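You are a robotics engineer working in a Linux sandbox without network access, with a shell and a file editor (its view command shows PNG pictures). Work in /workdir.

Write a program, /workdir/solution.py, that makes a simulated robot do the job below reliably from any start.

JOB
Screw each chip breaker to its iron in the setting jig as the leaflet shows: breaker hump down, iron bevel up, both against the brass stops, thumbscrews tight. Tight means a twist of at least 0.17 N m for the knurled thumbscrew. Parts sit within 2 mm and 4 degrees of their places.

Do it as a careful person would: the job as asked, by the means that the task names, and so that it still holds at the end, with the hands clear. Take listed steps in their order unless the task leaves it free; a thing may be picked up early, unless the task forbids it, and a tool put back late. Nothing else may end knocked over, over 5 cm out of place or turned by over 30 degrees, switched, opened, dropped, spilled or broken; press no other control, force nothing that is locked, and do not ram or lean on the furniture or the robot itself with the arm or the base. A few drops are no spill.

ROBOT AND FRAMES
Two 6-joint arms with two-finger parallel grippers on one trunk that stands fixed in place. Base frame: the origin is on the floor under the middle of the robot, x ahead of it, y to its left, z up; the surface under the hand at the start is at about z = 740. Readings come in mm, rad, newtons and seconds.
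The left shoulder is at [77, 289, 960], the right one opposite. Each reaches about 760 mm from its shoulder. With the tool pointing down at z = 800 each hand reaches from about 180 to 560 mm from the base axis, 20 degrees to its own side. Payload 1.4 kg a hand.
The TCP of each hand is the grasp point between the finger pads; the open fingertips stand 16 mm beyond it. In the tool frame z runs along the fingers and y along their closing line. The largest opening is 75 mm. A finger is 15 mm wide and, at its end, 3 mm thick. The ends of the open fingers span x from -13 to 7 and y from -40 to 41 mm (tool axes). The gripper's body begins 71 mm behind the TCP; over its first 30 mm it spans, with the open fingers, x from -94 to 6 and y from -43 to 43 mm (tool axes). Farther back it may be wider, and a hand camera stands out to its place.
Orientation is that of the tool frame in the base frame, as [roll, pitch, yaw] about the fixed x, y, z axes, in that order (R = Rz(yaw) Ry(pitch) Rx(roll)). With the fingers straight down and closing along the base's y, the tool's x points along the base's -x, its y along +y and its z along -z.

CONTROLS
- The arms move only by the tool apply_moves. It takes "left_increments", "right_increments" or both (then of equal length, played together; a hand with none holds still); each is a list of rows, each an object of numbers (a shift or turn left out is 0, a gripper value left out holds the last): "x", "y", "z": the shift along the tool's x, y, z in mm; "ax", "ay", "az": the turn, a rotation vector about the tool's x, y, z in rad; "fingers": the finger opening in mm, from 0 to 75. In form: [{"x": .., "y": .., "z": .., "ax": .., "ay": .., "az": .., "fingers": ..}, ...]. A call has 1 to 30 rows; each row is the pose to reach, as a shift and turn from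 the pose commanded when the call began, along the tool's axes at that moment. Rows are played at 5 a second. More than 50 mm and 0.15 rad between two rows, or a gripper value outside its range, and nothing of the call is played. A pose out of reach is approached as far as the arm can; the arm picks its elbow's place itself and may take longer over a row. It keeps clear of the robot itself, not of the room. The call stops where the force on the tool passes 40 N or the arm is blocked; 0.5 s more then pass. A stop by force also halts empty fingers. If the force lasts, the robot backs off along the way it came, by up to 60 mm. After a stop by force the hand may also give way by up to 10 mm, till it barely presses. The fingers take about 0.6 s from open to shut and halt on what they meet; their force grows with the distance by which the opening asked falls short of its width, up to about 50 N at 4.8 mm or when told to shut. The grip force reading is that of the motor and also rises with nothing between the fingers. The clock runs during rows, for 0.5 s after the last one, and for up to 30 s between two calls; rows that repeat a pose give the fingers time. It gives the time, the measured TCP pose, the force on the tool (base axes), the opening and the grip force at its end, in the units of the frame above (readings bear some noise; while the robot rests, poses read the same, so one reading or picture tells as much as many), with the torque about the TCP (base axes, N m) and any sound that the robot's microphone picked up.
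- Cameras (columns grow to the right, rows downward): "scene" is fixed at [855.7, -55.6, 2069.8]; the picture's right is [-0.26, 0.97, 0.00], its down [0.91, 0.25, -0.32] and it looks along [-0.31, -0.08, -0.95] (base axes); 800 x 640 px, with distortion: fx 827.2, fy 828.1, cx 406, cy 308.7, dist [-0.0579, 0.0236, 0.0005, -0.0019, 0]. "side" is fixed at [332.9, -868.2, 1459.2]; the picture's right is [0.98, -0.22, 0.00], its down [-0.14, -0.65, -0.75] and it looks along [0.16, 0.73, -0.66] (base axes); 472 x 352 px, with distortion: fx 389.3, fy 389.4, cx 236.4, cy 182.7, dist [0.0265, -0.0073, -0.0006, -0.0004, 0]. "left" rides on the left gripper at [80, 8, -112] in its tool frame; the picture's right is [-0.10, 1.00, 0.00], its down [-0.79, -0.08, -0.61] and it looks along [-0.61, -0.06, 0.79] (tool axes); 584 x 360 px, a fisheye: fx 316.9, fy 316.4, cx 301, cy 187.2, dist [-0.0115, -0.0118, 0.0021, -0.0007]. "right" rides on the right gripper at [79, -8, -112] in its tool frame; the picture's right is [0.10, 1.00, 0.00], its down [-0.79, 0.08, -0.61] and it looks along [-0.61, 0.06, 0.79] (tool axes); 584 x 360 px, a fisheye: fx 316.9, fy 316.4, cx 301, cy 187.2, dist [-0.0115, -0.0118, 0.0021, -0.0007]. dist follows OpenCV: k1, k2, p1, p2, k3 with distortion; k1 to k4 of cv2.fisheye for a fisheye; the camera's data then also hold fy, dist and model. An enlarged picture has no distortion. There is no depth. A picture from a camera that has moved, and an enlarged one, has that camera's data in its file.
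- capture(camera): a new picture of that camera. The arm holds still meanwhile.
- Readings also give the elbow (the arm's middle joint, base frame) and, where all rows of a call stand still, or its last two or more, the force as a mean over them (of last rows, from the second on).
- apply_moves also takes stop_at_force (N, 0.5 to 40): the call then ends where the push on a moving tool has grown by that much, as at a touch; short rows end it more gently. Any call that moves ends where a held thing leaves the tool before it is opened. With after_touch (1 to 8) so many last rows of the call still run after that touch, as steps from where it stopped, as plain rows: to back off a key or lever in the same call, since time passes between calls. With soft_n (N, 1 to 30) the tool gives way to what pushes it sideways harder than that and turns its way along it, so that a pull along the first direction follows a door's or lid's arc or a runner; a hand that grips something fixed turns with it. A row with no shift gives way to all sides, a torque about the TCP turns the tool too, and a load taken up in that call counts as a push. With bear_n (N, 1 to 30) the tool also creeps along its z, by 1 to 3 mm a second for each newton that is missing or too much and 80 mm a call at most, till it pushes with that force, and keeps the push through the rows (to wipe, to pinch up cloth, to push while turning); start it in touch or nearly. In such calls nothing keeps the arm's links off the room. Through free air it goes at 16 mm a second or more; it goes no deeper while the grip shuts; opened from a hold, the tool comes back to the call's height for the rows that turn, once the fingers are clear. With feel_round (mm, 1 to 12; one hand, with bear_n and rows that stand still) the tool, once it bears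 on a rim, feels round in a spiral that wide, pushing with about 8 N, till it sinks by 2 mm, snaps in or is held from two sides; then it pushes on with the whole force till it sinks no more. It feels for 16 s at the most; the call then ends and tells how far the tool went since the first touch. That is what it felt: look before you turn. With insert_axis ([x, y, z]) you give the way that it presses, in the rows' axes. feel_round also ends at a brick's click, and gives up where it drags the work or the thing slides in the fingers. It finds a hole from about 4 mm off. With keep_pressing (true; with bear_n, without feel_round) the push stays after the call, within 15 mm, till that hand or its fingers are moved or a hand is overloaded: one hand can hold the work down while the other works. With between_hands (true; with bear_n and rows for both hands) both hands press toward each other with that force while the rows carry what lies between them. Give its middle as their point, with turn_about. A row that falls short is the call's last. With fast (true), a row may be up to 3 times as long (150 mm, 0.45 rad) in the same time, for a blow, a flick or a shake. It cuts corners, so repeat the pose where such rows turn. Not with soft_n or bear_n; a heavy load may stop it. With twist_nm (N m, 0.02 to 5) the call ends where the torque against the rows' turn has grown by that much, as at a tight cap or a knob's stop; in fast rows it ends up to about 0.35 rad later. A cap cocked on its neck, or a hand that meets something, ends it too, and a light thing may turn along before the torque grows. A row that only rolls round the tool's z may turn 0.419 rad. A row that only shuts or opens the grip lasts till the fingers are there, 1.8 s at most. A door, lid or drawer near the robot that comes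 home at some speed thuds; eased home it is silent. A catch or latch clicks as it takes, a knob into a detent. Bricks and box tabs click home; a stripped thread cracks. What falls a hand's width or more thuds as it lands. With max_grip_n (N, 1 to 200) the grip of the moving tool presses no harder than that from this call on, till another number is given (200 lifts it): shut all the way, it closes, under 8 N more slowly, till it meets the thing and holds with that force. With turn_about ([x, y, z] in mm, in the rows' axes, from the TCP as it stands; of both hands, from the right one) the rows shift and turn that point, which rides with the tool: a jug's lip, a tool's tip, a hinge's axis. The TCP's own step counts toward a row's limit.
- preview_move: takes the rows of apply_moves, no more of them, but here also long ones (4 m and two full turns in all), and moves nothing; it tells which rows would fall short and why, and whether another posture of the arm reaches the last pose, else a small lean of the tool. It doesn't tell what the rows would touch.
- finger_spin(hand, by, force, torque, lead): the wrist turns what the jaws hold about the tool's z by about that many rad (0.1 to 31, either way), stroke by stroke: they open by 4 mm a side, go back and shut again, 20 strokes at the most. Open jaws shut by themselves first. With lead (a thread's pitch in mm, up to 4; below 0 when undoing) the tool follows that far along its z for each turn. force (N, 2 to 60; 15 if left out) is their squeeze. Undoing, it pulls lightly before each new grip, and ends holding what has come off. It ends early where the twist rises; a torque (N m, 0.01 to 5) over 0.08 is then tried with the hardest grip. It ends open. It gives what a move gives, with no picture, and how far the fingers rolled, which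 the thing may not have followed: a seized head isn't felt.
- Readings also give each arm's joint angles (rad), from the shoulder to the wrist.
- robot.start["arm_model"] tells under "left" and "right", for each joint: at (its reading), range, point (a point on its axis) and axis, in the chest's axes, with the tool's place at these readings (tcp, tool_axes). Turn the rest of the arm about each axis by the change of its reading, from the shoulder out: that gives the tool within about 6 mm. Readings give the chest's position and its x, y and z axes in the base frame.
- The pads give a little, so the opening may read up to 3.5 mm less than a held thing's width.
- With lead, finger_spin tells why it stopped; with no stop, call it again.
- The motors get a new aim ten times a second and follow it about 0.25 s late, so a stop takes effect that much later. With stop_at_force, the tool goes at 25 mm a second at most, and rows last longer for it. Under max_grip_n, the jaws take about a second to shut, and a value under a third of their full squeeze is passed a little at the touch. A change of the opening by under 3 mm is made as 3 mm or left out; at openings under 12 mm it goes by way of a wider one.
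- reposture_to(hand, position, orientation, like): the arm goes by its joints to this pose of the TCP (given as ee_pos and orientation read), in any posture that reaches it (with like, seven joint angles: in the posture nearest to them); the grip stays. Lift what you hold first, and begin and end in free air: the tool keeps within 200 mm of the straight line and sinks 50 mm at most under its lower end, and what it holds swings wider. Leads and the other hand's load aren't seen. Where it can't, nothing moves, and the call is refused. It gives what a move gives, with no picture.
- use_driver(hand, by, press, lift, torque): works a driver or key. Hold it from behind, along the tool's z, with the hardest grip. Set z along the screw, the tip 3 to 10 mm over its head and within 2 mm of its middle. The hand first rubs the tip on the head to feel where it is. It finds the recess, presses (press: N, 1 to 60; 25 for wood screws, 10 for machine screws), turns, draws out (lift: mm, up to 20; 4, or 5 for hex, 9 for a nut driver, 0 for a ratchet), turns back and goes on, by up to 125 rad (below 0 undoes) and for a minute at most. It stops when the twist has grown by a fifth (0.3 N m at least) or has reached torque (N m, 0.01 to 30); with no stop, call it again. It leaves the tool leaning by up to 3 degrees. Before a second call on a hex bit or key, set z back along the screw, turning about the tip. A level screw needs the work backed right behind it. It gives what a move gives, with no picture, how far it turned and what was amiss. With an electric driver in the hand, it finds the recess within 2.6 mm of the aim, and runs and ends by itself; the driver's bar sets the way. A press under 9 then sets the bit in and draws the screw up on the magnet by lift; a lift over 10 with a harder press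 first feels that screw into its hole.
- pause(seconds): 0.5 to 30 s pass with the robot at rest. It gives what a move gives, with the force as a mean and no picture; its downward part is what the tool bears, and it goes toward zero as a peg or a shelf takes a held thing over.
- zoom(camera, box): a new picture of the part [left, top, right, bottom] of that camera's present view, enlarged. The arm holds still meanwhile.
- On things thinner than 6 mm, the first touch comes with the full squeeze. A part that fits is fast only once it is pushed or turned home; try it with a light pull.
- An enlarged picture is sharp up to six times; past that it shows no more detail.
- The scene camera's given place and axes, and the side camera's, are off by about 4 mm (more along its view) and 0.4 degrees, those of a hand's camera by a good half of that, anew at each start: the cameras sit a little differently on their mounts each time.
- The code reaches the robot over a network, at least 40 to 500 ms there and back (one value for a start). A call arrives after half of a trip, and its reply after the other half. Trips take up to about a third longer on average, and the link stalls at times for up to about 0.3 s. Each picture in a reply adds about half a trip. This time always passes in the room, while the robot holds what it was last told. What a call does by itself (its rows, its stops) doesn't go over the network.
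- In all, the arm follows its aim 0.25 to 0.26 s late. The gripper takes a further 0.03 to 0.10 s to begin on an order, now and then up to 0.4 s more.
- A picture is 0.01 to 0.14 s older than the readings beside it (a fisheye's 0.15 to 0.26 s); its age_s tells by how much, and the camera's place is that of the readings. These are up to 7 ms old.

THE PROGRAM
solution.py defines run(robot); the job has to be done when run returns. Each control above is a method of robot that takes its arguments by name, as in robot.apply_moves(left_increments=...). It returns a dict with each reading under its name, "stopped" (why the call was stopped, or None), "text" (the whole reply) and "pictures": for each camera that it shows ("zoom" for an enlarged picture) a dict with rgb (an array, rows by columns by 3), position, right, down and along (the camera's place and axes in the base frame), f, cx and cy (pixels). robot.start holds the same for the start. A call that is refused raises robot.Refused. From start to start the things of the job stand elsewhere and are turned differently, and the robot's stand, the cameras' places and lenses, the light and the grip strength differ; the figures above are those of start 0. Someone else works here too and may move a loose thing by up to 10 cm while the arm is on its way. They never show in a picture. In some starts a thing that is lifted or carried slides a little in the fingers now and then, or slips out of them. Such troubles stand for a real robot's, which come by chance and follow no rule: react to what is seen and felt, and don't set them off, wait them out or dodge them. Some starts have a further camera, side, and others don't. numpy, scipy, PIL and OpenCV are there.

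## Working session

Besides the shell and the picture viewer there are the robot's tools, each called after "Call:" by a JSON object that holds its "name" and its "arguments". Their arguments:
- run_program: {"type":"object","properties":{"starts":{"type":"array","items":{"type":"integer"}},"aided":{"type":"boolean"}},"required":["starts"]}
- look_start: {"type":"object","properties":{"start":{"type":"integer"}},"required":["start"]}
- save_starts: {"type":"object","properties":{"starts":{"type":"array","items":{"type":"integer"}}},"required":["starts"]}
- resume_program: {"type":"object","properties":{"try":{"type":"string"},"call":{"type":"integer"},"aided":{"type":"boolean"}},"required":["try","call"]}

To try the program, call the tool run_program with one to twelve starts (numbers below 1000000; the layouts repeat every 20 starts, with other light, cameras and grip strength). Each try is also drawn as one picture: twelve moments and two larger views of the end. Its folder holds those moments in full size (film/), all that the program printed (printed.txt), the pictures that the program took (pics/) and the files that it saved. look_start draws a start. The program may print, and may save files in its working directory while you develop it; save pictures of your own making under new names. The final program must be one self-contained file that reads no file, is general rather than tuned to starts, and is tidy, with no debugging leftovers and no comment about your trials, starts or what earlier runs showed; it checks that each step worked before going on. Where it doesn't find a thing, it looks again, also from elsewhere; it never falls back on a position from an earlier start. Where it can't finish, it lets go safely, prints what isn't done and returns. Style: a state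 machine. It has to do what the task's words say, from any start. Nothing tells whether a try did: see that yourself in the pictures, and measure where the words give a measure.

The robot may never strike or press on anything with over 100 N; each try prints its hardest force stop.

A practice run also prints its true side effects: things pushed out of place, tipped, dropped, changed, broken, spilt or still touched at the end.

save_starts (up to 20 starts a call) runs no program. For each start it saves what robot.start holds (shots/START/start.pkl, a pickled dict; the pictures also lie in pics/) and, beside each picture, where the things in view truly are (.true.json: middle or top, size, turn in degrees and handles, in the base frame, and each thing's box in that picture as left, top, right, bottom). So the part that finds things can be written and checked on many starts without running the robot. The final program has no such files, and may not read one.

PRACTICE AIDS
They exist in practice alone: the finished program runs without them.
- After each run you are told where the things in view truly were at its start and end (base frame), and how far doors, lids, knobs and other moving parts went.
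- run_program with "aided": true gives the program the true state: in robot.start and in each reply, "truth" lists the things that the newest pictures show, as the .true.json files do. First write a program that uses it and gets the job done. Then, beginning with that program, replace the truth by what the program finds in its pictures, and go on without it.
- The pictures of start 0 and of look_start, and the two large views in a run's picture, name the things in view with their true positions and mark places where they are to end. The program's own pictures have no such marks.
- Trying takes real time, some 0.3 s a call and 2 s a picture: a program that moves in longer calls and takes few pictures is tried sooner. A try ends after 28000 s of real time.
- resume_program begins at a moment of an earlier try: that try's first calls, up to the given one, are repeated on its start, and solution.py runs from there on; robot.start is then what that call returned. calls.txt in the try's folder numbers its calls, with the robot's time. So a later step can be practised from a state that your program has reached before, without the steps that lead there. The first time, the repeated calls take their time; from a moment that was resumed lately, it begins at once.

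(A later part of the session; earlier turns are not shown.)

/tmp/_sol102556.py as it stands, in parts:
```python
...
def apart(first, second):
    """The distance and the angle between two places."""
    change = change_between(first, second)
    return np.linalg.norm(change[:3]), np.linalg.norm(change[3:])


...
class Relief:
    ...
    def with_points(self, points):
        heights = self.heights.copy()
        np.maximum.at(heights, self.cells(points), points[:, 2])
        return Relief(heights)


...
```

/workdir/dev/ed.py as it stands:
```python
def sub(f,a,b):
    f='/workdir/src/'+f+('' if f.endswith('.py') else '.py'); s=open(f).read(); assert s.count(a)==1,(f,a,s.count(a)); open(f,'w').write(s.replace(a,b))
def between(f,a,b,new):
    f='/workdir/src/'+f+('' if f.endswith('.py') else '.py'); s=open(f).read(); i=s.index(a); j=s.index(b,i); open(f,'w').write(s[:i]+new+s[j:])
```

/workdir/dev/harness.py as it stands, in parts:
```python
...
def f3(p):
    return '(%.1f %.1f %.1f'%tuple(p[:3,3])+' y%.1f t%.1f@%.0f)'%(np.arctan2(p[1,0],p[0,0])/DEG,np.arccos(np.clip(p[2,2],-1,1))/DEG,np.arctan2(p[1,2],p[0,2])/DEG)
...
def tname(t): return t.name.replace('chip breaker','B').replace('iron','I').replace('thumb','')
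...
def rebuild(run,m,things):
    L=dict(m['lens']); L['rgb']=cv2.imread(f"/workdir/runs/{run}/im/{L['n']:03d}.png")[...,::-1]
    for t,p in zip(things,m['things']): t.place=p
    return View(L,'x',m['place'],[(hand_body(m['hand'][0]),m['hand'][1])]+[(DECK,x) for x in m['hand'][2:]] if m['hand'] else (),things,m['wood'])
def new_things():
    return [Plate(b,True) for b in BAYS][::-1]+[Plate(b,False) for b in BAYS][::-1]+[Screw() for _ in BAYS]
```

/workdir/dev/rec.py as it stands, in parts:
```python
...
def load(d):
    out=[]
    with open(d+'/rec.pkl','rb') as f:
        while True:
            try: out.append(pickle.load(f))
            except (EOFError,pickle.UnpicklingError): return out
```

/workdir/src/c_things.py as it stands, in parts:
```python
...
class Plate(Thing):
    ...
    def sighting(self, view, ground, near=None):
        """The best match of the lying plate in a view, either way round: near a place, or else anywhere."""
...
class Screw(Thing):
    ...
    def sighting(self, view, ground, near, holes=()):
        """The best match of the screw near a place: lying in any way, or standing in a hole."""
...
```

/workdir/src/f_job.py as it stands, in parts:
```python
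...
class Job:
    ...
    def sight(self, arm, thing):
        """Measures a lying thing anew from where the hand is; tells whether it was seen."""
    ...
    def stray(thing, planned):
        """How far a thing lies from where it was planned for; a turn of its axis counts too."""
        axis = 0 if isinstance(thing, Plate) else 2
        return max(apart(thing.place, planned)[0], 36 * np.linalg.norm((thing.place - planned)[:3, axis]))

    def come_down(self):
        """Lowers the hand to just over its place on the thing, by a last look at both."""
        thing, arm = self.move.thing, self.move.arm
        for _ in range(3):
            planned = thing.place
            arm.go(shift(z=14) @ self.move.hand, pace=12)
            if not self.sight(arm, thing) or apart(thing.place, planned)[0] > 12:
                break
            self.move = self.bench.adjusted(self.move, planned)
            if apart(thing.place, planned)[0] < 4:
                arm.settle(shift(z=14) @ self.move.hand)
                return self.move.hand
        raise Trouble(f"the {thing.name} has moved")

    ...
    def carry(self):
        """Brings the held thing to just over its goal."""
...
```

```bash
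cd /workdir/dev; cat > t40.py <<'EOF'
import glob,re,numpy as np
D=np.pi/180; out=[]
for f in sorted(glob.glob('../runs/04[0-9]_*/log.txt')+glob.glob('../runs/05*/log.txt')):
    last=None; state=None
    for l in open(f):
        m=re.match(r'\[(\d+) \d+\] ([A-Z_]+)',l)
        if m and m[2] not in('TEXT','STOPPED','PRINT'): state=m[2]; cnt=0
        m=re.match(r'\[(\d+) \d+\]   sighting (screw|\w+ [BI]) near \((\S+) (\S+) (\S+) y(\S+) t(\S+)@(\S+)\) r(\S+)',l)
        if m:
            t,az,y=float(m[7])*D,float(m[8])*D,float(m[6])*D
            ax=np.array([np.sin(t)*np.cos(az),np.sin(t)*np.sin(az),np.cos(t)]) if m[2]=='screw' else np.array([np.cos(y),np.sin(y),0])
            if state in('GRASP','PINCH','DRAG') and last is not None:
                d=36*np.linalg.norm(ax-last); out.append(d)
                if d>8: print(f.split('/')[2],state,'%.0f'%d,l.strip()[:130])
            last=ax
print(len(out))
EOF
python3 t40.py
```

```text
044_start141 GRASP 13 [642 1195]   sighting screw near (-231.1 40.7 11.8 y170.7 t43.4@177) r0.86 true(-228 40 8 y78 t44 top24)
044_start141 GRASP 12 [679 1272]   sighting screw near (-232.1 40.1 12.0 y162.7 t45.4@177) r0.78 true(-228 40 8 y78 t44 top24)
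044_start142 GRASP 10 [719 1163]   sighting screw near (-68.3 83.2 38.9 y46.2 t28.1@61) r0.87 true(-69 81 35 y144 t27 top49)
044_start144 DRAG 10 [228 409]   sighting narrow I near (-121.2 -271.0 17.8 y74.6 t0.6@171) r0.90 true(-122 -270 17 y74 t0 top19)
044_start151 GRASP 65 [698 1234]   sighting screw near (-230.7 -26.7 10.9 y-64.2 t86.3@-19) r0.76 true(-228 -26 8 y159 t44 top24)
044_start159 GRASP 9 [685 1144]   sighting screw near (-234.2 3.8 11.6 y164.6 t43.8@176) r0.75 true(-231 4 8 y255 t44 top24)
051_start164 DRAG 9 [294 544]   sighting narrow I near (-140.5 -264.0 17.8 y75.3 t0.7@138) r0.88 true(-141 -264 17 y75 t0 top19)
051_start164 GRASP 10 [559 1032]   sighting screw near (-297.4 36.3 11.5 y-154.4 t45.8@-166) r0.87 true(-294 36 8 y55 t44 top25)
051_start184 DRAG 9 [318 560]   sighting narrow I near (-142.0 -265.5 18.0 y75.3 t0.5@142) r0.91 true(-143 -265 17 y75 t0 top19)
051_start184 GRASP 38 [861 1498]   sighting screw near (-67.6 -73.9 47.4 y-141.0 t48.8@-151) r0.59 true(-57 -85 35 y84 t28 top50)
051_start184 GRASP 17 [928 1604]   sighting screw near (-42.4 -73.7 45.4 y-16.9 t4.1@123) r0.65 true(-49 -86 35 y100 t25 top49)
051_start184 GRASP 61 [986 1704]   sighting screw near (-49.3 -86.3 38.1 y-166.6 t93.7@-41) r0.71 true(-49 -86 35 y100 t25 top49)
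051_start184 GRASP 12 [1159 2012]   sighting screw near (-53.7 -81.5 39.8 y85.2 t34.2@93) r0.88 true(-54 -83 35 y59 t28 top49)
351
```

```bash
cd /workdir/dev; cat > e1.py <<'EOF'
from ed import *
sub('f_job','''            if not self.sight(arm, thing) or apart(thing.place, planned)[0] > 12:
''','''            if not self.sight(arm, thing) or self.stray(thing, planned) > 14:
''')
EOF
python3 e1.py; cat build; cat > t41.py <<'EOF'
from harness import *
import glob,multiprocessing as mp
def one(run):
    T=new_things(); out=[]
    for n,k,d in load('/workdir/runs/'+run):
        if k!='sighting' or d['thing']>=6: continue
        v=rebuild(run,d['view'],T); t=T[d['thing']]
        skins=[carry(x.place,x.skin) for x in T if x.place is not None and x is not t]
        g=STATION_RELIEF.with_points(np.concatenate(skins)) if skins else STATION_RELIEF
        for x in T: x.seated=isinstance(x,Plate) and x.place is not None and apart(x.place,x.seat)[0]<0.01
        t0=time.process_time(); r=t.sighting(v,g,d['near']); o=d['result']
        dif=(o[0] is None)!=(r.place is None) or (o[0] is not None and np.dot(apart(o[0],r.place),(1,60))>2)
        if dif and max(o[1],r.rating)>0.6: print(run,n,tname(t),'near' if d['near'] is not None else 'any',o[0] is not None and f3(o[0]),'%.2f'%o[1],'->',r.place is not None and f3(r.place),'%.2f'%r.rating,flush=True)
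        out.append(time.process_time()-t0)
    return len(out),np.mean(out)
runs=[x.split('/')[-1] for x in sorted(glob.glob('/workdir/runs/051_*')+glob.glob('/workdir/runs/044_*'))]
with mp.Pool(os.cpu_count()) as p: print(p.map(one,runs,1))
EOF
nproc; ./build dev; time python3 t41.py 2>&1 | cut -c1-220 | tail -40
```

```text
#!/bin/bash
# build: single file;  build dev: stub
cd /workdir
if [ "$1" = dev ]; then cp dev/stub.py solution.py; else cat src/[a-z]_*.py > solution.py; python3 -m py_compile solution.py; python3 -m pyflakes solution.py 2>/dev/null; rm -rf __pycache__; wc -l solution.py; fi
2
051_start164 247 medium I near (-241.6 -279.1 19.5 y-90.0 t8.4@-175) 0.61 -> (-241.0 -282.0 19.2 y90.2 t0.2@93) 0.72
051_start164 250 medium I near (-241.6 -278.6 18.0 y-89.4 t22.5@-174) 0.53 -> (-241.4 -281.6 19.2 y90.2 t0.1@-106) 0.73
051_start184 3 wide B any (-204.9 240.5 19.0 y-90.0 t0.0@84) 0.78 -> (-204.9 240.5 19.0 y90.0 t0.0@87) 0.99
051_start184 32 wide B near (-204.8 240.6 19.0 y-90.0 t0.1@-83) 0.73 -> (-204.8 240.6 19.0 y89.9 t0.1@-85) 0.92
051_start184 35 wide B near (-204.7 240.7 19.1 y-90.0 t0.1@-82) 0.72 -> (-204.7 240.7 19.1 y89.9 t0.1@-82) 0.91
051_start184 59 wide B near (-225.3 214.6 19.4 y45.0 t2.2@-84) 0.74 -> (-225.4 214.8 19.0 y-135.1 t0.0@-7) 0.97
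051_start184 65 wide B near (-224.9 214.4 19.3 y44.9 t2.2@-84) 0.76 -> (-225.0 214.5 19.0 y-135.1 t0.0@-95) 0.96
051_start184 68 wide B near (-224.9 214.3 19.2 y44.9 t1.8@-84) 0.76 -> (-225.1 214.4 19.0 y-135.1 t0.0@-144) 0.95
051_start184 93 wide B near (-59.6 -88.0 26.5 y-0.5 t0.1@-9) 0.72 -> (-59.6 -88.0 26.5 y179.6 t0.1@-5) 0.94
[(31, np.float64(0.37934543864516135)), (35, np.float64(0.39430153531428547)), (47, np.float64(0.3413471724468082)), (33, np.float64(0.36751300048484803)), (37, np.float64(0.362492866162162)), (31, np.float64(0.380956966
real	3m1.238s
user	5m41.292s
sys	0m0.964s
```

```bash
cd /workdir; cat src/a_geometry.py
```

```text
"""Screws each chip breaker to its plane iron in the setting jig.

Lengths are in mm and angles in rad. The work is planned in the station's frame: its origin
lies on the table under the middle bay's brass stop, x runs along the bays toward the stops
and z up. The arms' readings are some degrees off, so every hand picture is matched to a model
of the jig and racks, and a filter learns from that where each hand truly is.
"""
from collections import namedtuple
from functools import cached_property
from itertools import chain, islice, product

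import cv2
import numpy as np
from scipy.spatial import ConvexHull
from scipy.spatial.transform import Rotation

DEG = np.pi / 180
X, Y, Z = np.eye(3)
TABLE_HEIGHT = 740.0


class Trouble(Exception):
    """A step didn't work out as it was meant to."""


# ---------------------------------------------------------------------------------- poses

def turn(vector):
    vector = np.asarray(vector, float)
    return Rotation.from_rotvec(vector.reshape(-1, 3)).as_matrix().reshape(vector.shape + (3,))


def turn_about(axis, angle):
    return turn(np.multiply.outer(angle, axis))


def turn_vector(rotation):
    return Rotation.from_matrix(rotation).as_rotvec()


def pose(rotation=np.eye(3), position=(0, 0, 0)):
    rotation, position = np.asarray(rotation), np.asarray(position)
    result = np.zeros(np.broadcast_shapes(rotation.shape[:-2], position.shape[:-1]) + (4, 4))
    result[..., :3, :3], result[..., :3, 3], result[..., 3, 3] = rotation, position, 1
    return result


def shift(x=0.0, y=0.0, z=0.0):
    return pose(position=np.stack(np.broadcast_arrays(x, y, z), -1))


def inverse(place):
    return np.linalg.inv(place)


def carry(place, points):
    """Points of a body's own frame, in the frame that its place is given in."""
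    points = np.asarray(points, float)
    if place.ndim == 2:
        return points @ place[:3, :3].T + place[:3, 3]
    return points @ place[:, :3, :3].transpose(0, 2, 1) + place[:, None, :3, 3]


def moved(place, change):
    """The place shifted by change[:3] and turned about itself by change[3:], in outer axes."""
    return pose(turn(change[..., 3:]) @ place[..., :3, :3], place[..., :3, 3] + change[..., :3])


def change_between(first, second):
    return np.concatenate([second[..., :3, 3] - first[:3, 3],
                           turn_vector(second[..., :3, :3] @ first[:3, :3].T)], -1)


def apart(first, second):
    """The distance and the angle between two places."""
    change = change_between(first, second)
    return np.linalg.norm(change[:3]), np.linalg.norm(change[3:])


def unit(vectors):
    return vectors / (np.linalg.norm(vectors, axis=-1, keepdims=True) + 1e-12)


def dot(first, second):
    return (first * second).sum(-1)


def spread_of(across, up, tilt, spin):
    """The covariance of a place that is known to within so many mm and degrees."""
    return np.diag([across, across, up, tilt * DEG, tilt * DEG, spin * DEG]) ** 2


def grid_of(*values):
    """Every combination of some lists of values, as one flat array for each list."""
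    return [each.ravel() for each in np.meshgrid(*values, indexing="ij")]


def hand_axes(yaw=0.0, lean=0.0):
    """Tool axes with the fingers down: at yaw 0 the camera is on the -x side of them.

    Lean points the fingers away from the camera's side.
    """
    return turn_about(Z, yaw) @ np.diag([-1.0, 1.0, -1.0]) @ turn_about(Y, -np.asarray(lean))


# --------------------------------------------------------------------------------- solids

TABLE, PALE, DARK, BRASS, RAIL, OTHER = range(6)
Prism = namedtuple("Prism", "corners planes edges stuff")
Edges = namedtuple("Edges", "points along rising")


def prism(outline, axis, low, high, stuff=OTHER):
    """A convex outline drawn out along an axis."""
    outline = np.array(outline, float)
    n = len(outline)
    corners = np.concatenate([np.insert(outline, axis, end, 1) for end in (low, high)])
    faces = [(0, 1, 2), (n, n + 1, n + 2)] + [(i, (i + 1) % n, i + n) for i in range(n)]
    planes = []
    for a, b, c in corners[np.array(faces)]:
        normal = unit(np.cross(b - a, c - a))
        normal *= np.sign(normal @ (a - corners.mean(0)))
        planes.append(np.r_[normal, normal @ a])
    edges = []
    for i in range(n):
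        j = (i + 1) % n
        edges += [(i, j, 0, 2 + i), (i + n, j + n, 1, 2 + i), (j, j + n, 2 + i, 2 + j)]
    return Prism(corners, np.array(planes), edges, stuff)


def box(x0, x1, y0, y1, z0, z1, stuff=OTHER):
    return prism([(x0, y0), (x1, y0), (x1, y1), (x0, y1)], 2, z0, z1, stuff)


def spaced(start, end, step, margin=0.75):
    """Points along a line, leaving its two ends out."""
    length = np.linalg.norm(end - start)
    count = max(1, int((length - 2 * margin) / step))
    run = margin + (np.arange(count) + 0.5) / count * (length - 2 * margin)
    return start + np.outer(run / length, end - start)


def joined(parts):
    return Edges(*(np.concatenate(each) for each in zip(*parts)))


class Body:
    """Some convex prisms that make up one rigid thing."""

    def __init__(self, prisms):
        self.prisms = prisms
        most = max(len(each.planes) for each in prisms)
        self.planes = np.tile(np.float32([0, 0, 0, 1e6]), (most, len(prisms), 1))
        for index, each in enumerate(prisms):
            self.planes[:len(each.planes), index] = each.planes
        self.stuff = np.array([each.stuff for each in prisms] + [TABLE])

    def hit(self, origin, rays):
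        """How many ray lengths away each ray first meets a prism, and which one (-1: none)."""
        rays = np.float32(rays)
        enter = np.zeros((len(rays), len(self.prisms)), np.float32)
        leave = enter + np.inf
        for planes in self.planes:
            rate = rays @ planes[:, :3].T + np.float32(1e-9)
            when = np.float32(planes[:, 3] - planes[:, :3] @ origin) / rate
            enter = np.where(rate < 0, np.maximum(enter, when), enter)
            leave = np.where(rate > 0, np.minimum(leave, when), leave)
        enter[enter >= leave] = np.inf
        distance = enter.min(1)
        return distance, np.where(np.isfinite(distance), enter.argmin(1), -1)

    def room(self, points):
        """A lower bound of each point's distance from the body."""
        flat = np.float32(points).reshape(-1, 3)
        outside = np.full((len(flat), len(self.prisms)), -np.inf, np.float32)
        for planes in self.planes:
            outside = np.maximum(outside, flat @ planes[:, :3].T - planes[:, 3])
        return outside.min(1).reshape(np.shape(points)[:-1])

    def edge_points(self, step):
        """Points on all edges, with direction, both faces' normals and their prism's number."""
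        rows = []
        for index, each in enumerate(self.prisms):
            for i, j, a, b in each.edges:
                start, end = each.corners[i], each.corners[j]
                rest = np.r_[unit(end - start), each.planes[a, :3], each.planes[b, :3], index]
                rows += [np.r_[point, rest] for point in spaced(start, end, step)]
        rows = np.array(rows)
        return (*np.split(rows[:, :12], 4, 1), rows[:, 12].astype(int))


class Relief:
    """The heights of all that stands on the table, a millimetre apart."""

    CORNER, SIZE = np.array([-420, -500]), (520, 1000)

    def __init__(self, heights):
        self.heights, self.widened = heights, {0: heights}

    def cells(self, points):
        cells = np.int32(points[..., :2] - self.CORNER + 0.5)
        return cells[..., 0].clip(0, self.SIZE[0] - 1), cells[..., 1].clip(0, self.SIZE[1] - 1)

    def at(self, points, reach=0):
        """The greatest height within reach of each point; with a reach below 0, the least."""
        if reach not in self.widened:
            disc = cv2.getStructuringElement(cv2.MORPH_ELLIPSE, (2 * abs(reach) + 1,) * 2)
            self.widened[reach] = (cv2.dilate if reach > 0 else cv2.erode)(self.heights, disc)
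        return self.widened[reach][self.cells(points)]

    def with_points(self, points):
        heights = self.heights.copy()
        np.maximum.at(heights, self.cells(points), points[:, 2])
        return Relief(heights)


# -------------------------------------------------------------------------------- station

Bay = namedtuple("Bay", "name y width iron_length setback tail_post")
BAYS = (Bay("narrow", 80.0, 41.0, 160.0, 1.0, -159.6),
        Bay("medium", 0.0, 51.0, 172.0, 1.5, -171.3),
        Bay("wide", -88.0, 57.0, 182.0, 2.0, -180.9))
JIG_TOP, BAR_TOP, POST_TOP, RAIL_TOP, HOLDER_TOP = 11.9, 23.5, 34.1, 16.0, 13.75
HOLDER_HOLES = np.array([(-270.3, y, 7.4) for y in (47.0, -5.0, -57.0)])
TABLE_EDGE_X, NEIGHBOURS_Y, NEIGHBOURS_TOP = -348, 410, 140


def bay_prisms(bay):
    y, half, tail = bay.y, bay.width / 2, bay.tail_post
    prisms = []
    for bar, post in ((-26.15, -20.2), (-98.2, -94.2)):
        prisms.append(box(bar - 3.9, bar + 3.9, y - half, y + half, JIG_TOP, BAR_TOP, DARK))
        for side in (1, -1):
            outline = ((0.55, JIG_TOP), (7.9, JIG_TOP), (7.9, POST_TOP), (3.45, POST_TOP),
                       (0.55, 27.3))
            prisms.append(prism([(y + side * (half + out), z) for out, z in outline], 0,
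                                post - 5.9, post + 5.9, DARK))
    prisms.append(box(-136.1, -118.9, y - half + 8.1, y + half - 8.1, JIG_TOP, 26.1, DARK))
    prisms.append(prism([(tail, JIG_TOP), (tail - 9.8, JIG_TOP), (tail - 9.8, POST_TOP),
                         (tail - 2.9, POST_TOP), (tail, 30.4)], 1, y - 11.9, y + 11.9, DARK))
    prisms.append(box(0, 12.5, y - half, y + half, JIG_TOP, 26.5, BRASS))
    prisms.append(prism([(bay.setback - 1, 26.5), (12.5, 26.5), (12.5, POST_TOP),
                         (bay.setback + 3.1, POST_TOP)], 1, y - half, y + half, BRASS))
    return prisms


def station_body():
    prisms = [box(-219.6, 22.2, -139.5, 129.3, 0, JIG_TOP, PALE),
              box(-286.2, -254.3, -80.0, 69.9, 0, HOLDER_TOP, DARK)]
    for bay in BAYS:
        prisms += bay_prisms(bay)
    for low, high, rails in ((193.1, 281.8, (205.0, 269.9)), (-326.8, -202.8, (-314.7, -214.9))):
        prisms.append(box(-250.2, 18.3, low, high, 0, 6.5, DARK))
        for y in rails:
            prisms.append(box(-249.9, 19.2, y - 3.75, y + 3.75, 6.5, RAIL_TOP - 0.1, DARK))
            prisms.append(box(-249.9, 19.2, y - 3.75, y + 3.75, RAIL_TOP - 0.1, RAIL_TOP, RAIL))
    return Body(prisms)


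def station_relief():
    heights = np.zeros(Relief.SIZE, np.float32)
    heights[:, NEIGHBOURS_Y - Relief.CORNER[1]:] = NEIGHBOURS_TOP
    for each in sorted(STATION.prisms, key=lambda each: each.corners[:, 2].max()):
        outline = np.int32(np.round(each.corners[:, :2] - Relief.CORNER))[:, ::-1].copy()
        cv2.fillConvexPoly(heights, cv2.convexHull(outline), each.corners[:, 2].max())
    for row, column in np.round(HOLDER_HOLES[:, :2] - Relief.CORNER).astype(int).tolist():
        cv2.circle(heights, (column, row), 4, HOLDER_HOLES[0, 2], -1)
    return Relief(heights)


STATION = station_body()
STATION_RELIEF = station_relief()
STATION_EDGES = STATION.edge_points(2.5)
LEAFLET = Body([prism([(25, 0), (260, 0), (260, 270), (120, 270)], 1, -340, 260)])


# ----------------------------------------------------------------------------------- hand

FINGERTIP = 16.0
FINGER_OUTLINE = np.array([(7, 22, -58), (7, 16, -40), (7, 8, -20), (7, 4.5, 0), (7, 3, 16),
                           (-5, 3, 16), (-20, 4.5, 0), (-38, 8, -20), (-60, 16, -42),
                           (-103, 22, -57)])
INNER_EDGE = np.array([(-49.9, 2.2, -34.2), (-7.7, -0.2, 13.4), (5.3, 0.4, 18.0)])
OUTER_EDGE = np.array([(6.4, 3.2, 14.0), (6.5, 7.6, -10.8), (6.3, 23.7, -49.1), (3.9, 25.3, -65.6)])
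HAND_CORNERS = np.array([*product((6, -48, -100), (-55, 0, 55), (-60, -90)),
                         *product((78, 104), (-20, 20), (-112, -138)),
                         *product((-90, 0), (-45, 45), (-150, -200)), (30, 0, -120), (55, 0, -120)])
LINE_OF_SIGHT = np.outer((0.4, 0.55, 0.7, 0.85), (79, 0, -112))
OPEN_HAND = np.array([*HAND_CORNERS, *LINE_OF_SIGHT, *product((7,), (-35, 35), (16, -10, -35)),
                      (-35, -35, -20), (-35, 35, -20)])
DECK = Body([box(-400, 161, -430, 430, 0, 860)])


def deck_room(places):
    """How far the hand and its camera's line of sight stay off the robot's own deck (base frame)."""
    return DECK.room(carry(places, OPEN_HAND)).min(-1) - 6


def hand_points(narrow, wide):
    """Points on the gripper and its camera, in tool axes, for all openings between two."""
    outline = np.concatenate([np.linspace(a, b, 4, endpoint=False)
                              for a, b in zip(FINGER_OUTLINE[:-1], FINGER_OUTLINE[1:])])
    layers = [outline * (1, 0, 1) + narrow / 2 * Y, outline + wide / 2 * Y]
    finger = np.concatenate(layers + [sum(layers) / 2])
    return np.concatenate([finger, finger * (1, -1, 1), HAND_CORNERS])


def finger_edges(opening):
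    """The outlines of the dark fingers as the hand's camera sees them, in tool axes."""
    parts = []
    for side, (line, outward) in product((1, -1), ((INNER_EDGE, -Y), (OUTER_EDGE, Y))):
        corners = (line + opening / 2 * Y) * (1, side, 1)
        for start, end in zip(corners[:-1], corners[1:]):
            points = spaced(start, end, 1.5, 1.5)
            parts.append(Edges(points, unit(end - start) + 0 * points, side * outward + 0 * points))
    return joined(parts)


def hand_body(opening):
    """A generous shell of the gripper, in tool axes: what it may hide from its camera."""
    prisms = [box(-110, 10, -60, 60, -140, -66), box(-110, 12, -110, 110, -140, -71)]
    inner = opening / 2 - 3
    for side in (1, -1):
        outline = ((0, 20), (9, 20), (18, -10), (45, -60), (45, -80), (0, -80))
        prisms.append(prism([(side * (inner + y), z) for y, z in outline], 0, -18, 11))
        prisms.append(prism([(11, 20), (-10, 20), (-55, -35), (-100, -55), (-100, -80), (11, -80)],
                            1, side * inner, side * (inner + 12)))
    return Body(prisms)
```

```bash
cd /workdir; cat src/d_arm.py
```

```text
# ----------------------------------------------------------------------------------- arms

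UPPER_ARM, FOREARM, SHOULDER_OUT, WRIST_LINK = 264.0, 252.3, 20.0, 73.8
WRIST_IN_TOOL = np.array([-44.0, 0.0, -166.5])
ERROR_SPREAD = np.r_[[0.05] * 6, [0.02] * 4, [15] * 3, [0.005] * 3, [3] * 3, [0.006] * 3]
LOCAL_SPREAD = np.r_[[1.0] * 3, [0.3 * DEG] * 3]
TRAIL_RANGE = np.array([(-4, -4, -2, -0.04, -0.04, -0.04), (4, 4, 14, 0.04, 0.04, 0.04)])
GENTLE_BEND, TOUCH = 0.022, 6.0
Posture = namedtuple("Posture", "joints margin points axes")


def posture(place, foot):
    """The joints that bring the tool to a place (base frame), and the room left to their ends."""
    tool_x, tool_y, tool_z = np.moveaxis(place[..., :3, :3], -1, 0)
    wrist = place[..., :3, :3] @ WRIST_IN_TOOL + place[..., :3, 3] - foot
    out = unit(wrist * (1, 1, 0))
    side = np.cross(Z, out)
    pitch = np.arctan2(dot(tool_z, out), -tool_z[..., 2])
    swing = np.arcsin(np.clip(dot(tool_z, side), -1, 1))
    cos, sin = np.cos(pitch)[..., None], np.sin(pitch)[..., None]
    swing_axis = out * cos + Z * sin
    roll = np.arctan2(dot(swing_axis, tool_y), -dot(swing_axis, tool_x))
    knuckle = wrist - WRIST_LINK * (out * sin - Z * cos)
    ahead, up = dot(knuckle, out) - SHOULDER_OUT, knuckle[..., 2]
    span = np.hypot(ahead, up)
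    elbow = np.arccos(np.clip((span ** 2 - UPPER_ARM ** 2 - FOREARM ** 2)
                              / (2 * UPPER_ARM * FOREARM), -1, 1))
    shoulder = np.arctan2(ahead, up) - np.arctan2(FOREARM * np.sin(elbow),
                                                  UPPER_ARM + FOREARM * np.cos(elbow))
    bend = np.pi - pitch - shoulder - elbow
    angles = [1.536 - abs(bend - 0.24), 2.059 - abs(roll), 2.7 - elbow, 1.5 - abs(swing)]
    margin = np.minimum(UPPER_ARM + FOREARM - span, 150 * np.min(angles, 0))
    root = SHOULDER_OUT * out
    middle = root + UPPER_ARM * (out * np.sin(shoulder)[..., None] + Z * np.cos(shoulder)[..., None])
    heading = np.arctan2(out[..., 1], out[..., 0])
    return Posture(np.stack([heading, shoulder, elbow, bend, swing, roll], -1), margin,
                   foot + np.stack([0 * root, root, middle, knuckle, wrist, wrist], -2),
                   np.stack([Z + 0 * out, side, side, side, swing_axis, tool_z], -2))


def joint_slopes(place, stance):
    """How the tool shifts and turns with each joint."""
    lever = place[..., None, :3, 3] - stance.points
    return np.swapaxes(np.concatenate([np.cross(stance.axes, lever), stance.axes], -1), -1, -2)


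def error_slopes(place, foot):
    """How the tool strays from its reading with joint offsets, sag, and the arm's two ends."""
    stance = posture(place, foot)
    joints = joint_slopes(place, stance)
    weight_at = place[..., :3, :3] @ (-44, 0, -100) + place[..., :3, 3]
    load = dot(np.cross(weight_at[..., None, :] - stance.points, -Z), stance.axes) / 300
    ends = np.zeros(place.shape[:-2] + (6, 12))
    ends[..., :3, 0:3] = ends[..., 3:, 3:6] = np.eye(3)
    ends[..., :3, 3:6] = np.cross((place[..., :3, 3] - foot)[..., None, :], np.eye(3))
    ends[..., :3, 6:9] = ends[..., 3:, 9:12] = place[..., :3, :3]
    return np.concatenate([joints, (joints * load[..., None, :])[..., 1:5], ends], -1)


def split_yaw(rotation, near):
    """A tool's yaw, within half a turn of near, and the rest of its turn from pointing down."""
    yaw = np.arctan2(-rotation[1, 0] - rotation[0, 1], rotation[1, 1] - rotation[0, 0])
    yaw = near + (yaw - near + np.pi) % (2 * np.pi) - np.pi
    return yaw, turn_vector(hand_axes(yaw).T @ rotation)


class Arm:
    """One arm with its camera. Places are the true ones, in the station's frame."""

    def __init__(self, robot, name):
        start = robot.start
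        self.robot, self.name = robot, name
        self.side = 1 if name == "left" else -1
        self.foot = np.add(start["chest position"],
                           np.multiply(start["arm_model"][name]["point"][0], (1, 1, 0)))
        self.station = np.eye(4)
        self.take(start)
        self.command = self.read
        self.mount, self.mount_known = inverse(self.read) @ camera_place(start["pictures"][name]), False
        self.find_mount(start["pictures"][name])
        self.wood = None
        self.error = np.zeros(len(ERROR_SPREAD) + 6)
        self.doubt = np.diag(np.r_[ERROR_SPREAD, LOCAL_SPREAD] ** 2)
        self.learnt_at = posture(self.read, self.foot).joints

    def take(self, reply):
        """Notes the readings of a reply."""
        def reading(key):
            return np.array(reply[f"{self.name}_{key}"], float)

        self.read = pose(Rotation.from_euler("xyz", reading("orientation")).as_matrix(),
                         reading("ee_pos"))
        self.opening = float(reading("grip_width"))
        self.force, self.torque = reading("force"), reading("wrist_torque")

    def find_mount(self, picture):
        """Finds how the camera truly sits on the hand, by the outlines of the fingers."""
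        view = View(picture, self.name, self.mount)
        sight = Sight(view, view.brightness, finger_edges(self.opening),
                      lambda change: inverse(moved(self.mount, change)))
        fit = search_edges(lambda _: [sight], spread_of(3.5, 3.5, 0.3, 0.3), 5)
        if fit.share > 0.7:
            self.mount, self.mount_known = moved(self.mount, fit.change), True

    def kinship(self, read):
        """How much of the last picture's local error still holds at a reading."""
        gap = posture(read, self.foot).joints - self.learnt_at
        return np.exp(-np.linalg.norm(gap, axis=-1) / 0.8)

    def stray(self, read):
        return (error_slopes(read, self.foot) @ self.error[:-6]
                + self.kinship(read)[..., None] * self.error[-6:])

    @property
    def place(self):
        return inverse(self.station) @ moved(self.read, self.stray(self.read))

    def as_read(self, place, rounds=3):
        """What the arm reads when its tool is at a place."""
        read = true = self.station @ place
        for _ in range(rounds):
            read = moved(true, -self.stray(read))
        return read

    def leeway(self, read):
        """How far a reading is from the end of the arm's reach and from the robot's deck."""
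        return np.minimum(posture(read, self.foot).margin, 2 * deck_room(read))

    def margin(self, place):
        return np.minimum(self.leeway(self.as_read(place, 1)), 2 * deck_room(self.station @ place))

    def learn(self, view):
        """Finds the view's true place by the station's edges, and the arm's error by that."""
        keep = np.r_[np.ones(len(ERROR_SPREAD)), [self.kinship(self.read) * 0.98] * 6]
        error, doubt = self.error * keep, self.doubt * np.outer(keep, keep)
        doubt[-6:, -6:] += np.diag(LOCAL_SPREAD ** 2 * (1 - keep[-6:] ** 2))
        slopes = (np.kron(np.eye(2), self.station[:3, :3].T)
                  @ np.c_[error_slopes(self.read, self.foot), np.eye(6)])
        spread = slopes @ doubt @ slopes.T
        fit = match_station(view, self.place, spread + np.diag(LOCAL_SPREAD ** 2) / 2)
        if fit.share >= 0.55 and fit.matched * fit.share ** 2 >= 15:
            gain = doubt @ slopes.T @ np.linalg.inv(spread)
            left = np.linalg.inv(np.linalg.inv(spread) + fit.information)
            self.error = error + gain @ fit.change
            self.doubt = doubt - gain @ (spread - left) @ gain.T
            self.learnt_at = posture(self.read, self.foot).joints
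            seen = self.station @ view.place @ inverse(self.mount)
            self.error[-6:] += change_between(self.station @ self.place, seen)
            if self.wood is None:
                self.wood = view.wood = view.wood_colour()
            return True
        view.place = self.place @ self.mount
        return False

    def view(self, things):
        """A picture of the hand's camera, taken once the arm has come to rest."""
        self.take(self.robot.pause(seconds=0.5))
        picture = self.robot.capture(camera=self.name)["pictures"][self.name]
        if not self.mount_known:
            self.find_mount(picture)
        own = [(hand_body(self.opening), inverse(self.mount)), (DECK, inverse(self.read @ self.mount))]
        return View(picture, self.name, self.place @ self.mount, own, things, self.wood)

    def route(self, start, goal, pace):
        """Readings along the way between two, a row apart, with a soft start and end."""
        ends = (start, goal)
        (yaw, tilt), (end_yaw, end_tilt) = (
            split_yaw(end[:3, :3], posture(end, self.foot).joints[0]) for end in ends)
        step = goal[:3, 3] - start[:3, 3]
        angle = np.hypot(end_yaw - yaw, np.linalg.norm(end_tilt - tilt))
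        count = int(np.ceil(1.4 * max(np.linalg.norm(step) / pace, angle / 0.14, 1)))
        time = np.arange(1, count + 1) / count
        part = 0.4 * time + 0.3 * (1 - np.cos(np.pi * time))
        upright = hand_axes(yaw + part * (end_yaw - yaw))
        slant, end_slant = hand_axes(yaw) @ tilt, hand_axes(end_yaw) @ end_tilt
        attitudes = (upright @ turn(tilt + np.outer(part, end_tilt - tilt)),
                     turn(slant + np.outer(part, end_slant - slant)) @ upright)
        line = start[:3, 3] + np.outer(part, step)
        inward = unit((self.foot - line) * (1, 1, 0)) * np.sin(np.pi * part)[:, None]
        needed = min(8, *(self.leeway(end) - 1 for end in ends))
        routes = [pose(axes, line + bulge * inward) for bulge in (0, 10, 20, 40, -20, -40, 70)
                  for axes in attitudes if abs(bulge) <= 3 * count]
        route = max(routes, key=lambda route: min(self.leeway(route).min(), needed))
        return self.eased(np.r_[[start], route], max(GENTLE_BEND, pace / 250))

    def rows_needed(self, path, bend):
        """For each step of a path: the rows that keep shoulder, elbow and wrist to a bend a row."""
        joints = posture(path, self.foot).joints[:, 1:4]
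        return np.maximum(abs(np.diff(joints, axis=0)).max(1) / bend, 1)

    def eased(self, path, bend):
        """A path, less its start, slowed where the joints would be too quick to keep to it."""
        rows = np.r_[0, np.cumsum(self.rows_needed(path, bend))]
        times = np.interp(np.linspace(0, rows[-1], round(rows[-1]) + 1)[1:], rows, range(len(path)))
        steps = np.minimum(np.int32(times), len(path) - 2)
        return np.array([moved(path[step], (time - step) * change_between(*path[step:step + 2]))
                         for step, time in zip(steps, times)])

    def play(self, commands, fingers=None, **options):
        """Sends the tool through some commanded poses; tells why it was stopped, if so."""
        steps = []
        for last, command in zip([self.command] + commands, commands):
            change = change_between(last, command)
            count = int(max(np.divide(apart(last, command), (48, 0.148)))) + 1
            steps += [moved(last, change * (index + 1) / count) for index in range(count)]
        for first in range(0, len(steps), 30):
            some = np.array(steps[first:first + 30])
            rows = [dict(zip(("x", "y", "z", "ax", "ay", "az"), row))
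                    for row in change_between(np.eye(4), inverse(self.command) @ some).tolist()]
            if fingers is not None:
                rows[0]["fingers"] = float(fingers)
            reply = self.robot.apply_moves(**{f"{self.name}_increments": rows}, **options)
            self.take(reply)
            strayed = np.dot(apart(self.read, some[-1]), (1, 100)) > 8 and "out of reach" in reply["text"]
            self.command = self.read if reply["stopped"] or strayed else some[-1]
            if reply["stopped"] or strayed:
                return reply["stopped"] or "out of reach"
        return None

    @property
    def trail(self):
        """How far the tool is behind its command, as far as friction and sag account for that."""
        return change_between(self.read, self.command).clip(*TRAIL_RANGE)

    def note_free(self):
        """Corrects the reckoned command by the fact that the tool is in free air."""
        self.command = moved(self.read, self.trail)

    def follow(self, readings, fingers=None):
        """Leads the tool through some readings, allowing for how far it trails its command."""
        commands = list(moved(readings, self.trail))
        return self.play(commands + commands[-1:], fingers)

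    def trace(self, places):
        """Leads the tool gently along some places, bearing on what it holds as it does at the first."""
        path = self.as_read(places)
        lead = change_between(path[0], self.command)
        return self.play(list(moved(self.eased(path, GENTLE_BEND), lead)))

    def go_read(self, goals, fingers=None, pace=35.0):
        if self.leeway(np.array(goals)).min() < 0:
            raise Trouble(f"the {self.name} arm can't reach that far")
        routes = [self.route(start, goal, pace) for start, goal in zip([self.read] + goals, goals)]
        stopped = self.follow(np.concatenate(routes), fingers)
        if stopped:
            raise Trouble(f"the {self.name} arm didn't get there: {stopped}")

    def go(self, *places, fingers=None, pace=35.0):
        self.go_read([self.as_read(place) for place in places], fingers, pace)

    def settle(self, place, within=0.7, tries=3):
        """Takes out what the soft joints leave between the tool and a place."""
        for _ in range(tries):
            miss = change_between(self.read, self.as_read(place))
            if np.linalg.norm(miss * (1, 1, 1, 80, 80, 80)) < within:
                break
            self.play([moved(self.command, 0.6 * miss)] * 2)

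    def bear(self, depth, fingers=None):
        """Lowers the command, so that the soft joints press the tool down; below 0, relieves it."""
        self.play(list(shift(z=-depth * np.array([0.4, 0.8, 1, 1])) @ self.command), fingers)

    def touch_down(self):
        """Lowers the command in a few small steps, until the tool is felt to bear on what lies below."""
        for _ in range(3):
            if self.force[2] < TOUCH:
                self.bear(1.2)

    def grip(self, opening, force=200):
        self.play([self.command] * 4, opening, max_grip_n=force)

    def raised(self, place, height):
        """A place lifted to a height, and drawn in as far as the arm's reach then asks."""
        inward = unit((carry(inverse(self.station), self.foot) - place[:3, 3]) * (1, 1, 0))
        places = pose(position=np.outer((0, 5, 10, 20, 30, 45, 60, -15, -30), inward)
                      + max(height - place[2, 3], 0) * Z) @ place
        return places[np.minimum(self.margin(places), 6).argmax()]

    @property
    def parking(self):
        """The reading at which the arm is out of the way and out of the scene camera's view."""
        return pose(hand_axes(45 * DEG * self.side), (240, 470 * self.side, 1000))
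```

```bash
cd /workdir; cat src/b_vision.py
```

```text
# --------------------------------------------------------------------------------- vision

Fit = namedtuple("Fit", "change information matched share")
Sight = namedtuple("Sight", "view channel edges placing")


def camera_place(picture):
    axes = np.array([picture["right"], picture["down"], picture["along"]]).T
    return pose(Rotation.from_matrix(axes).as_matrix(), picture["position"])


def lens_pixels(lens, points):
    """Where points, given in the camera's axes, lie in its picture."""
    x, y, z = np.moveaxis(points, -1, 0)
    k = lens.get("dist")
    if lens.get("model") == "fisheye":
        radius = np.hypot(x, y) + 1e-12
        angle = np.arctan2(radius, z)
        scale = angle * np.polyval([k[3], k[2], k[1], k[0], 1], np.minimum(angle, 1.3) ** 2) / radius
        x, y = x * scale, y * scale
    else:
        x, y = x / np.maximum(z, 1e-3), y / np.maximum(z, 1e-3)
        if k is not None:
            square = np.minimum(x * x + y * y, 1.0)
            scale = np.polyval([k[4], k[1], k[0], 1], square)
            x, y = (x * scale + 2 * k[2] * x * y + k[3] * (square + 2 * x * x),
                    y * scale + 2 * k[3] * x * y + k[2] * (square + 2 * y * y))
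    return np.stack([lens["f"] * x + lens["cx"], lens.get("fy", lens["f"]) * y + lens["cy"]], -1)


def sample(image, pixels):
    pixels = np.float32(np.clip(pixels, -5e3, 5e3))
    return cv2.remap(image, pixels[..., 0], pixels[..., 1], cv2.INTER_LINEAR,
                     borderMode=cv2.BORDER_REPLICATE)


def blurred(image, sigma):
    return cv2.GaussianBlur(image, (0, 0), sigma)


class View:
    """A picture, with its camera's place in the station's frame.

    Things may hide each other in it, and so may the robot's own bodies, given in the camera's frame.
    """

    def __init__(self, picture, camera, place, own=(), things=(), wood=None):
        self.lens, self.camera, self.place = picture, camera, place
        self.own, self.things, self.wood = own, things, wood
        self.rgb = blurred(np.float32(picture["rgb"]), 0.7)
        self.size = np.array(self.rgb.shape[1::-1])
        self.brightness = self.rgb.mean(2)

    @cached_property
    def steel(self):
        """Above 0 on steel and below it on wood and brass."""
        return 1.5 * (self.rgb[..., 2] * self.wood[0] / self.wood[2] / 1.35 - self.rgb[..., 0])

    @cached_property
    def brass(self):
        """About 50 on brass, however it is lit, and about 0 or less on all else."""
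        red, green, blue = np.moveaxis(np.log((self.rgb + 4) / (self.wood + 4)), -1, 0)
        red = np.where(self.rgb[..., 0] > 245, np.maximum(red, green), red)
        brass = 300 * (green - 0.6 * red - 0.4 * blue)
        glare = np.minimum(self.rgb[..., 1] - self.rgb[..., 2], 50)
        return np.where(self.rgb[..., 1] > 235, np.maximum(brass, glare), brass)

    def wood_colour(self):
        """The table's colour round the jig, as this camera gives it."""
        points = level_grid((-330, 20), (-200, 190), 0.5, 8.0).reshape(-1, 3)
        points = points[self.shows(points) & (STATION.room(points) > 4)]
        if len(points) < 20:
            raise Trouble("the table round the jig isn't in view")
        return np.median(sample(self.rgb, self.pixels(points)[None])[0], 0)

    def pixels(self, points):
        return lens_pixels(self.lens, carry(inverse(self.place), points))

    def ray(self, pixel):
        point = Z.copy()
        for _ in range(25):
            point[:2] += (pixel - lens_pixels(self.lens, point)) / self.lens["f"]
        return unit(self.place[:3, :3] @ point)

    def box_round(self, point, radius):
        """The part of the picture to enlarge for what lies within a radius of a point."""
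        half = radius * self.lens["f"] / np.linalg.norm(point - self.place[:3, 3])
        half = np.clip(half * self.size / self.size[1], self.size / 12, self.size / 2.2)
        middle = np.clip(self.pixels(point), half, self.size - half)
        return [int(each) for each in (*(middle - half), *(middle + half))]

    def frames(self, points, border=6):
        pixels = self.pixels(points)
        return ((pixels > border) & (pixels < self.size - border)).all(-1)

    def clear(self, points, but=(), beyond=False):
        """Which points no hand or part hides; with beyond, none may lie behind them either."""
        eye = self.place[:3, 3]
        bodies = [(thing.body, thing.place) for thing in self.things
                  if thing not in but and thing.place is not None]
        bodies += [(body, self.place @ place) for body, place in self.own]
        result = np.ones(len(points), bool)
        for body, place in bodies:
            distance, _ = body.hit(carry(inverse(place), eye), (points - eye) @ place[:3, :3])
            result &= np.isinf(distance) if beyond else distance > 0.998
        return result

    def shows(self, points, but=()):
        eye = self.place[:3, 3]
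        return (self.frames(points) & self.clear(points, but)
                & (STATION.hit(eye, points - eye)[0] > 0.998))

    def plan(self, image, grid):
        """The picture's values at a grid of points, as if seen from above."""
        return sample(image, self.pixels(grid))


class Portrait:
    """What a view shows round a spot, redrawn to one scale as by a camera aimed straight at it."""

    SCALE, HALF = 4, 30

    def __init__(self, view, spot, but):
        self.eye, ray = view.place[:3, 3], spot - view.place[:3, 3]
        across = unit(np.cross(view.place[:3, 1], ray))
        self.axes = np.array([np.cross(unit(ray), across), across, unit(ray)])
        self.distance = np.linalg.norm(ray)
        span = (-self.HALF, self.HALF)
        grid = spot + level_grid(span, span, 0.0, 1 / self.SCALE) @ self.axes
        self.colours = np.dstack([view.plan(view.brass, grid).clip(-10, 60),
                                  100 * np.log(view.plan(view.rgb, grid) + 15)])
        front = grid[::self.SCALE, ::self.SCALE]
        front = front + 9 * unit(self.eye - front)
        shown = view.shows(front.reshape(-1, 3), [but]).reshape(front.shape[:2])
        self.shown = cv2.resize(np.float32(shown), grid.shape[:2])
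        self.softened = {}

    def pixels(self, points):
        local = (points - self.eye) @ self.axes.T
        return self.SCALE * (self.HALF + self.distance * local[..., 1::-1] / local[..., 2:])

    def steps(self, starts, ends, width):
        """Across some lines: the steps in brass and in colour, and the length that is in view."""
        if width not in self.softened:
            self.softened[width] = blurred(self.colours, 0.7 * width * self.SCALE)
        starts, ends = self.pixels(starts), self.pixels(ends)
        middles, left = (starts + ends) / 2, unit(ends - starts)[..., ::-1] * (1, -1) * width * self.SCALE
        step = sample(self.softened[width], middles + left) - sample(self.softened[width], middles - left)
        length = np.linalg.norm(ends - starts, axis=-1) / self.SCALE * sample(self.shown, middles)
        return step[..., 0], np.linalg.norm(step[..., 1:], axis=-1), length


def level_grid(x_range, y_range, height, step):
    x, y = np.meshgrid(np.arange(*x_range, step), np.arange(*y_range, step), indexing="ij")
    return np.stack([x, y, np.full(x.shape, height)], -1)


def station_edges(view):
    """The station's outlines where dark wood meets pale wood in this view."""
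    points, along, first, second, owner = STATION_EDGES
    eye = view.place[:3, 3]
    rays = points - eye
    keep = (((dot(first, rays) < 0) != (dot(second, rays) < 0)) & view.frames(points)
            & np.isin(STATION.stuff[owner], (DARK, RAIL)))
    points, along, rays, owner = points[keep], along[keep], rays[keep], owner[keep]
    outward = unit(np.cross(along, rays))
    outward *= np.sign(dot(outward, (first + second)[keep]))[:, None]
    distance = np.linalg.norm(rays, axis=1)
    aside = outward * distance[:, None] * 3 / view.lens["f"]
    reached, grazed = STATION.hit(eye, rays + outward * 0.05)
    behind = STATION.stuff[STATION.hit(eye, rays + aside)[1]]
    dark = STATION.stuff[owner] == DARK
    keep = ((reached > 1 - 0.6 / distance) & (STATION.hit(eye, rays - aside)[1] == owner)
            & (STATION.stuff[grazed] == behind)
            & np.where(dark, np.isin(behind, (TABLE, PALE, RAIL)), behind == DARK)
            & view.clear(points + aside, beyond=True) & view.clear(points - aside))
    return Edges(points[keep], along[keep], np.where(dark[:, None], outward, -outward)[keep])


def edge_pixels(sight, change):
    """The edge points in the picture, with the directions along and up each edge."""
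    place, lens, edges = sight.placing(change), sight.view.lens, sight.edges
    pixels = lens_pixels(lens, carry(place, edges.points))
    along = unit(lens_pixels(lens, carry(place, edges.points + 0.1 * edges.along)) - pixels)
    rising = lens_pixels(lens, carry(place, edges.points + 0.1 * edges.rising)) - pixels
    across = along[:, ::-1] * (-1, 1)
    return pixels, along, across * np.sign(dot(across, rising))[:, None]


def pixel_slopes(sight, change):
    """How each edge point moves in the picture with each of the six numbers of a change."""
    steps = np.diag([1e-2] * 3 + [1e-4] * 3)
    pixels = [lens_pixels(sight.view.lens, carry(sight.placing(change + step), sight.edges.points))
              for step in np.r_[np.zeros((1, 6)), steps]]
    return np.stack([(pixels[i + 1] - pixels[0]) / steps[i, i] for i in range(6)], -1)


def step_height(difference):
    """A plain channel's steps count with their sign, steps in colour by their size."""
    return difference if difference.ndim == 2 else np.linalg.norm(difference, axis=-1)


def edge_offsets(sight, change, reach):
    """For each edge point: how far off the picture's edge lies, its strength and direction."""
    pixels, along, across = edge_pixels(sight, change)
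    run = np.arange(-reach - 2, reach + 2.1, 0.5)
    line = pixels[:, None] + across[:, None] * run[:, None]
    profile = sum(sample(sight.channel, line + k * along[:, None]) for k in (-1, 0, 1)) / 3
    rise = step_height(np.roll(profile, -2, 1) - np.roll(profile, 2, 1))
    peaks = (rise >= np.roll(rise, 1, 1)) & (rise >= np.roll(rise, -1, 1)) & (abs(run) <= reach)
    best = np.where(peaks, rise * np.exp(-0.5 * (run / reach) ** 2), -1).argmax(1)
    best, rows = np.clip(best, 2, len(run) - 3), np.arange(len(pixels))
    before, top, after = (rise[rows, best + k] for k in (-2, 0, 2))
    offset = run[best] + np.clip((before - after) / (2 * (before - 2 * top + after) - 1e-9), -1, 1)
    return offset, np.where(peaks[rows, best], top, 0), across


def fit_edges(sights_at, spread, reaches, change=np.zeros(6)):
    """The likeliest change of a place, given its spread and the edges seen in some views."""
    stiffness, information, matched, share = np.linalg.inv(spread), np.zeros((6, 6)), 0, 0.0
    for reach in reaches:
        sights = [sight for sight in sights_at(change) if len(sight.edges.points) > 3]
        if not sights:
            return Fit(change, information * 0, 0, 0.0)
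        offsets, strengths, slopes = [], [], []
        for sight in sights:
            offset, strength, across = edge_offsets(sight, change, reach)
            offsets.append(offset)
            strengths.append(strength)
            slopes.append(np.einsum("ni,nij->nj", across, pixel_slopes(sight, change)))
        offsets, strengths, slopes = map(np.concatenate, (offsets, strengths, slopes))
        trust, step = np.clip((strengths - 3) / 6, 0, 1), np.zeros(6)
        for width in (reach, reach / 2, reach / 4, reach / 4):
            weight = trust / (1 + ((offsets - slopes @ step) / width) ** 2)
            information = slopes.T @ (slopes * weight[:, None])
            step = np.linalg.solve(information + stiffness,
                                   slopes.T @ (weight * offsets) - stiffness @ change)
        change = change + step
        matched = int(((abs(offsets - slopes @ step) < 0.8) & (strengths > 4)).sum())
        share = matched / len(offsets)
    return Fit(change, information, matched, share)


def likely_changes(sight, spread, count):
    """Some different changes, drawn from the spread, that lay the edges near the picture's."""
    few = np.linspace(0, len(sight.edges.points) - 1, 160).astype(int)
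    sight = sight._replace(edges=Edges(*(each[few] for each in sight.edges)))
    pixels, _, across = edge_pixels(sight, np.zeros(6))
    slopes = pixel_slopes(sight, np.zeros(6))
    root = np.linalg.cholesky(spread)
    sway = np.linalg.svd(np.einsum("ni,nij->nj", across, slopes) @ root)[1] / np.sqrt(len(few))
    tries = int(np.clip(np.prod(np.maximum(2.5 * sway, 1)), 50, 25000))
    changes = 1.2 * np.random.default_rng(0).normal(size=(tries, 6)) @ root.T
    soft = blurred(sight.channel, np.clip(sway[0] / 7, 1.5, 3.0))
    places = pixels + (changes @ slopes.reshape(-1, 6).T).reshape(tries, -1, 2)
    rise = step_height(sample(soft, places + 1.5 * across) - sample(soft, places - 1.5 * across))
    picked = []
    for index in np.argsort(-np.clip(rise, -20, 20).mean(1))[:200]:
        if all(np.abs(places[index] - places[other]).mean() > 3 for other in picked):
            picked.append(index)
    return changes[picked[:count]]


def search_edges(sights_at, spread, count=3):
    """Like fit_edges, for a place that may lie many pixels off."""
    sight = max(sights_at(np.zeros(6)), key=lambda each: len(each.edges.points))
    starts = [np.zeros(6)]
    if len(sight.edges.points) > 10:
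        starts += list(likely_changes(sight, spread, count))
    stiffness = np.linalg.inv(spread)
    best = max((fit_edges(sights_at, spread, (6, 4, 3), start) for start in starts),
               key=lambda fit: fit.matched - fit.change @ stiffness @ fit.change)
    return fit_edges(sights_at, spread, (3, 2), best.change)


def match_station(view, pivot, spread, count=3):
    """Corrects the view's place, about the pivot, by the station's edges in its picture."""
    mount = inverse(pivot) @ view.place

    def sights_at(change):
        view.place = moved(pivot, change) @ mount
        return [Sight(view, view.brightness, station_edges(view),
                      lambda each: inverse(moved(pivot, each) @ mount))]

    fit = search_edges(sights_at, spread, count) if count else fit_edges(sights_at, spread, (4, 3, 2))
    view.place = moved(pivot, fit.change) @ mount
    return fit


def station_pattern(step, half):
    """The station from above, about its middle: -1 for dark wood, 1 for the pale wood round it."""
    grid = level_grid((-half, half + 1), (-half, half + 1), 200.0, step) + STATION_MIDDLE * (1, 1, 0)
    eye = STATION_MIDDLE + 1e5 * Z
    stuff = STATION.stuff[STATION.hit(eye, grid.reshape(-1, 3) - eye)[1]].reshape(grid.shape[:2])
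    return np.float32(stuff != DARK) - blurred(np.float32(stuff != DARK), 10 / step)


STATION_MIDDLE = np.array([-130.0, -20.0, 18.0])


def station_guesses(picture, count=3):
    """The likeliest places of the station in the base frame, from a picture of the whole table."""
    step, half = 4.0, 340
    view = View(picture, "scene", camera_place(picture))
    grid = level_grid((-150, 1150), (-850, 850), TABLE_HEIGHT + STATION_MIDDLE[2], step)
    light = np.log(view.plan(blurred(view.brightness, 1.0), grid) + 10)
    detail = np.clip(light - blurred(light, 10 / step), -0.4, 0.4)
    pattern, found = station_pattern(step, half), []
    middle = len(pattern) // 2
    for degrees in range(-180, 180, 2):
        turned = cv2.warpAffine(pattern, cv2.getRotationMatrix2D((middle, middle), degrees, 1),
                                pattern.shape)
        _, score, _, (column, row) = cv2.minMaxLoc(cv2.matchTemplate(detail, turned, cv2.TM_CCORR))
        found.append((score, pose(turn_about(Z, degrees * DEG), grid[row + middle, column + middle])
                      @ pose(position=-STATION_MIDDLE)))
    return [place for _, place in sorted(found, key=lambda each: -each[0])[:count]]
```

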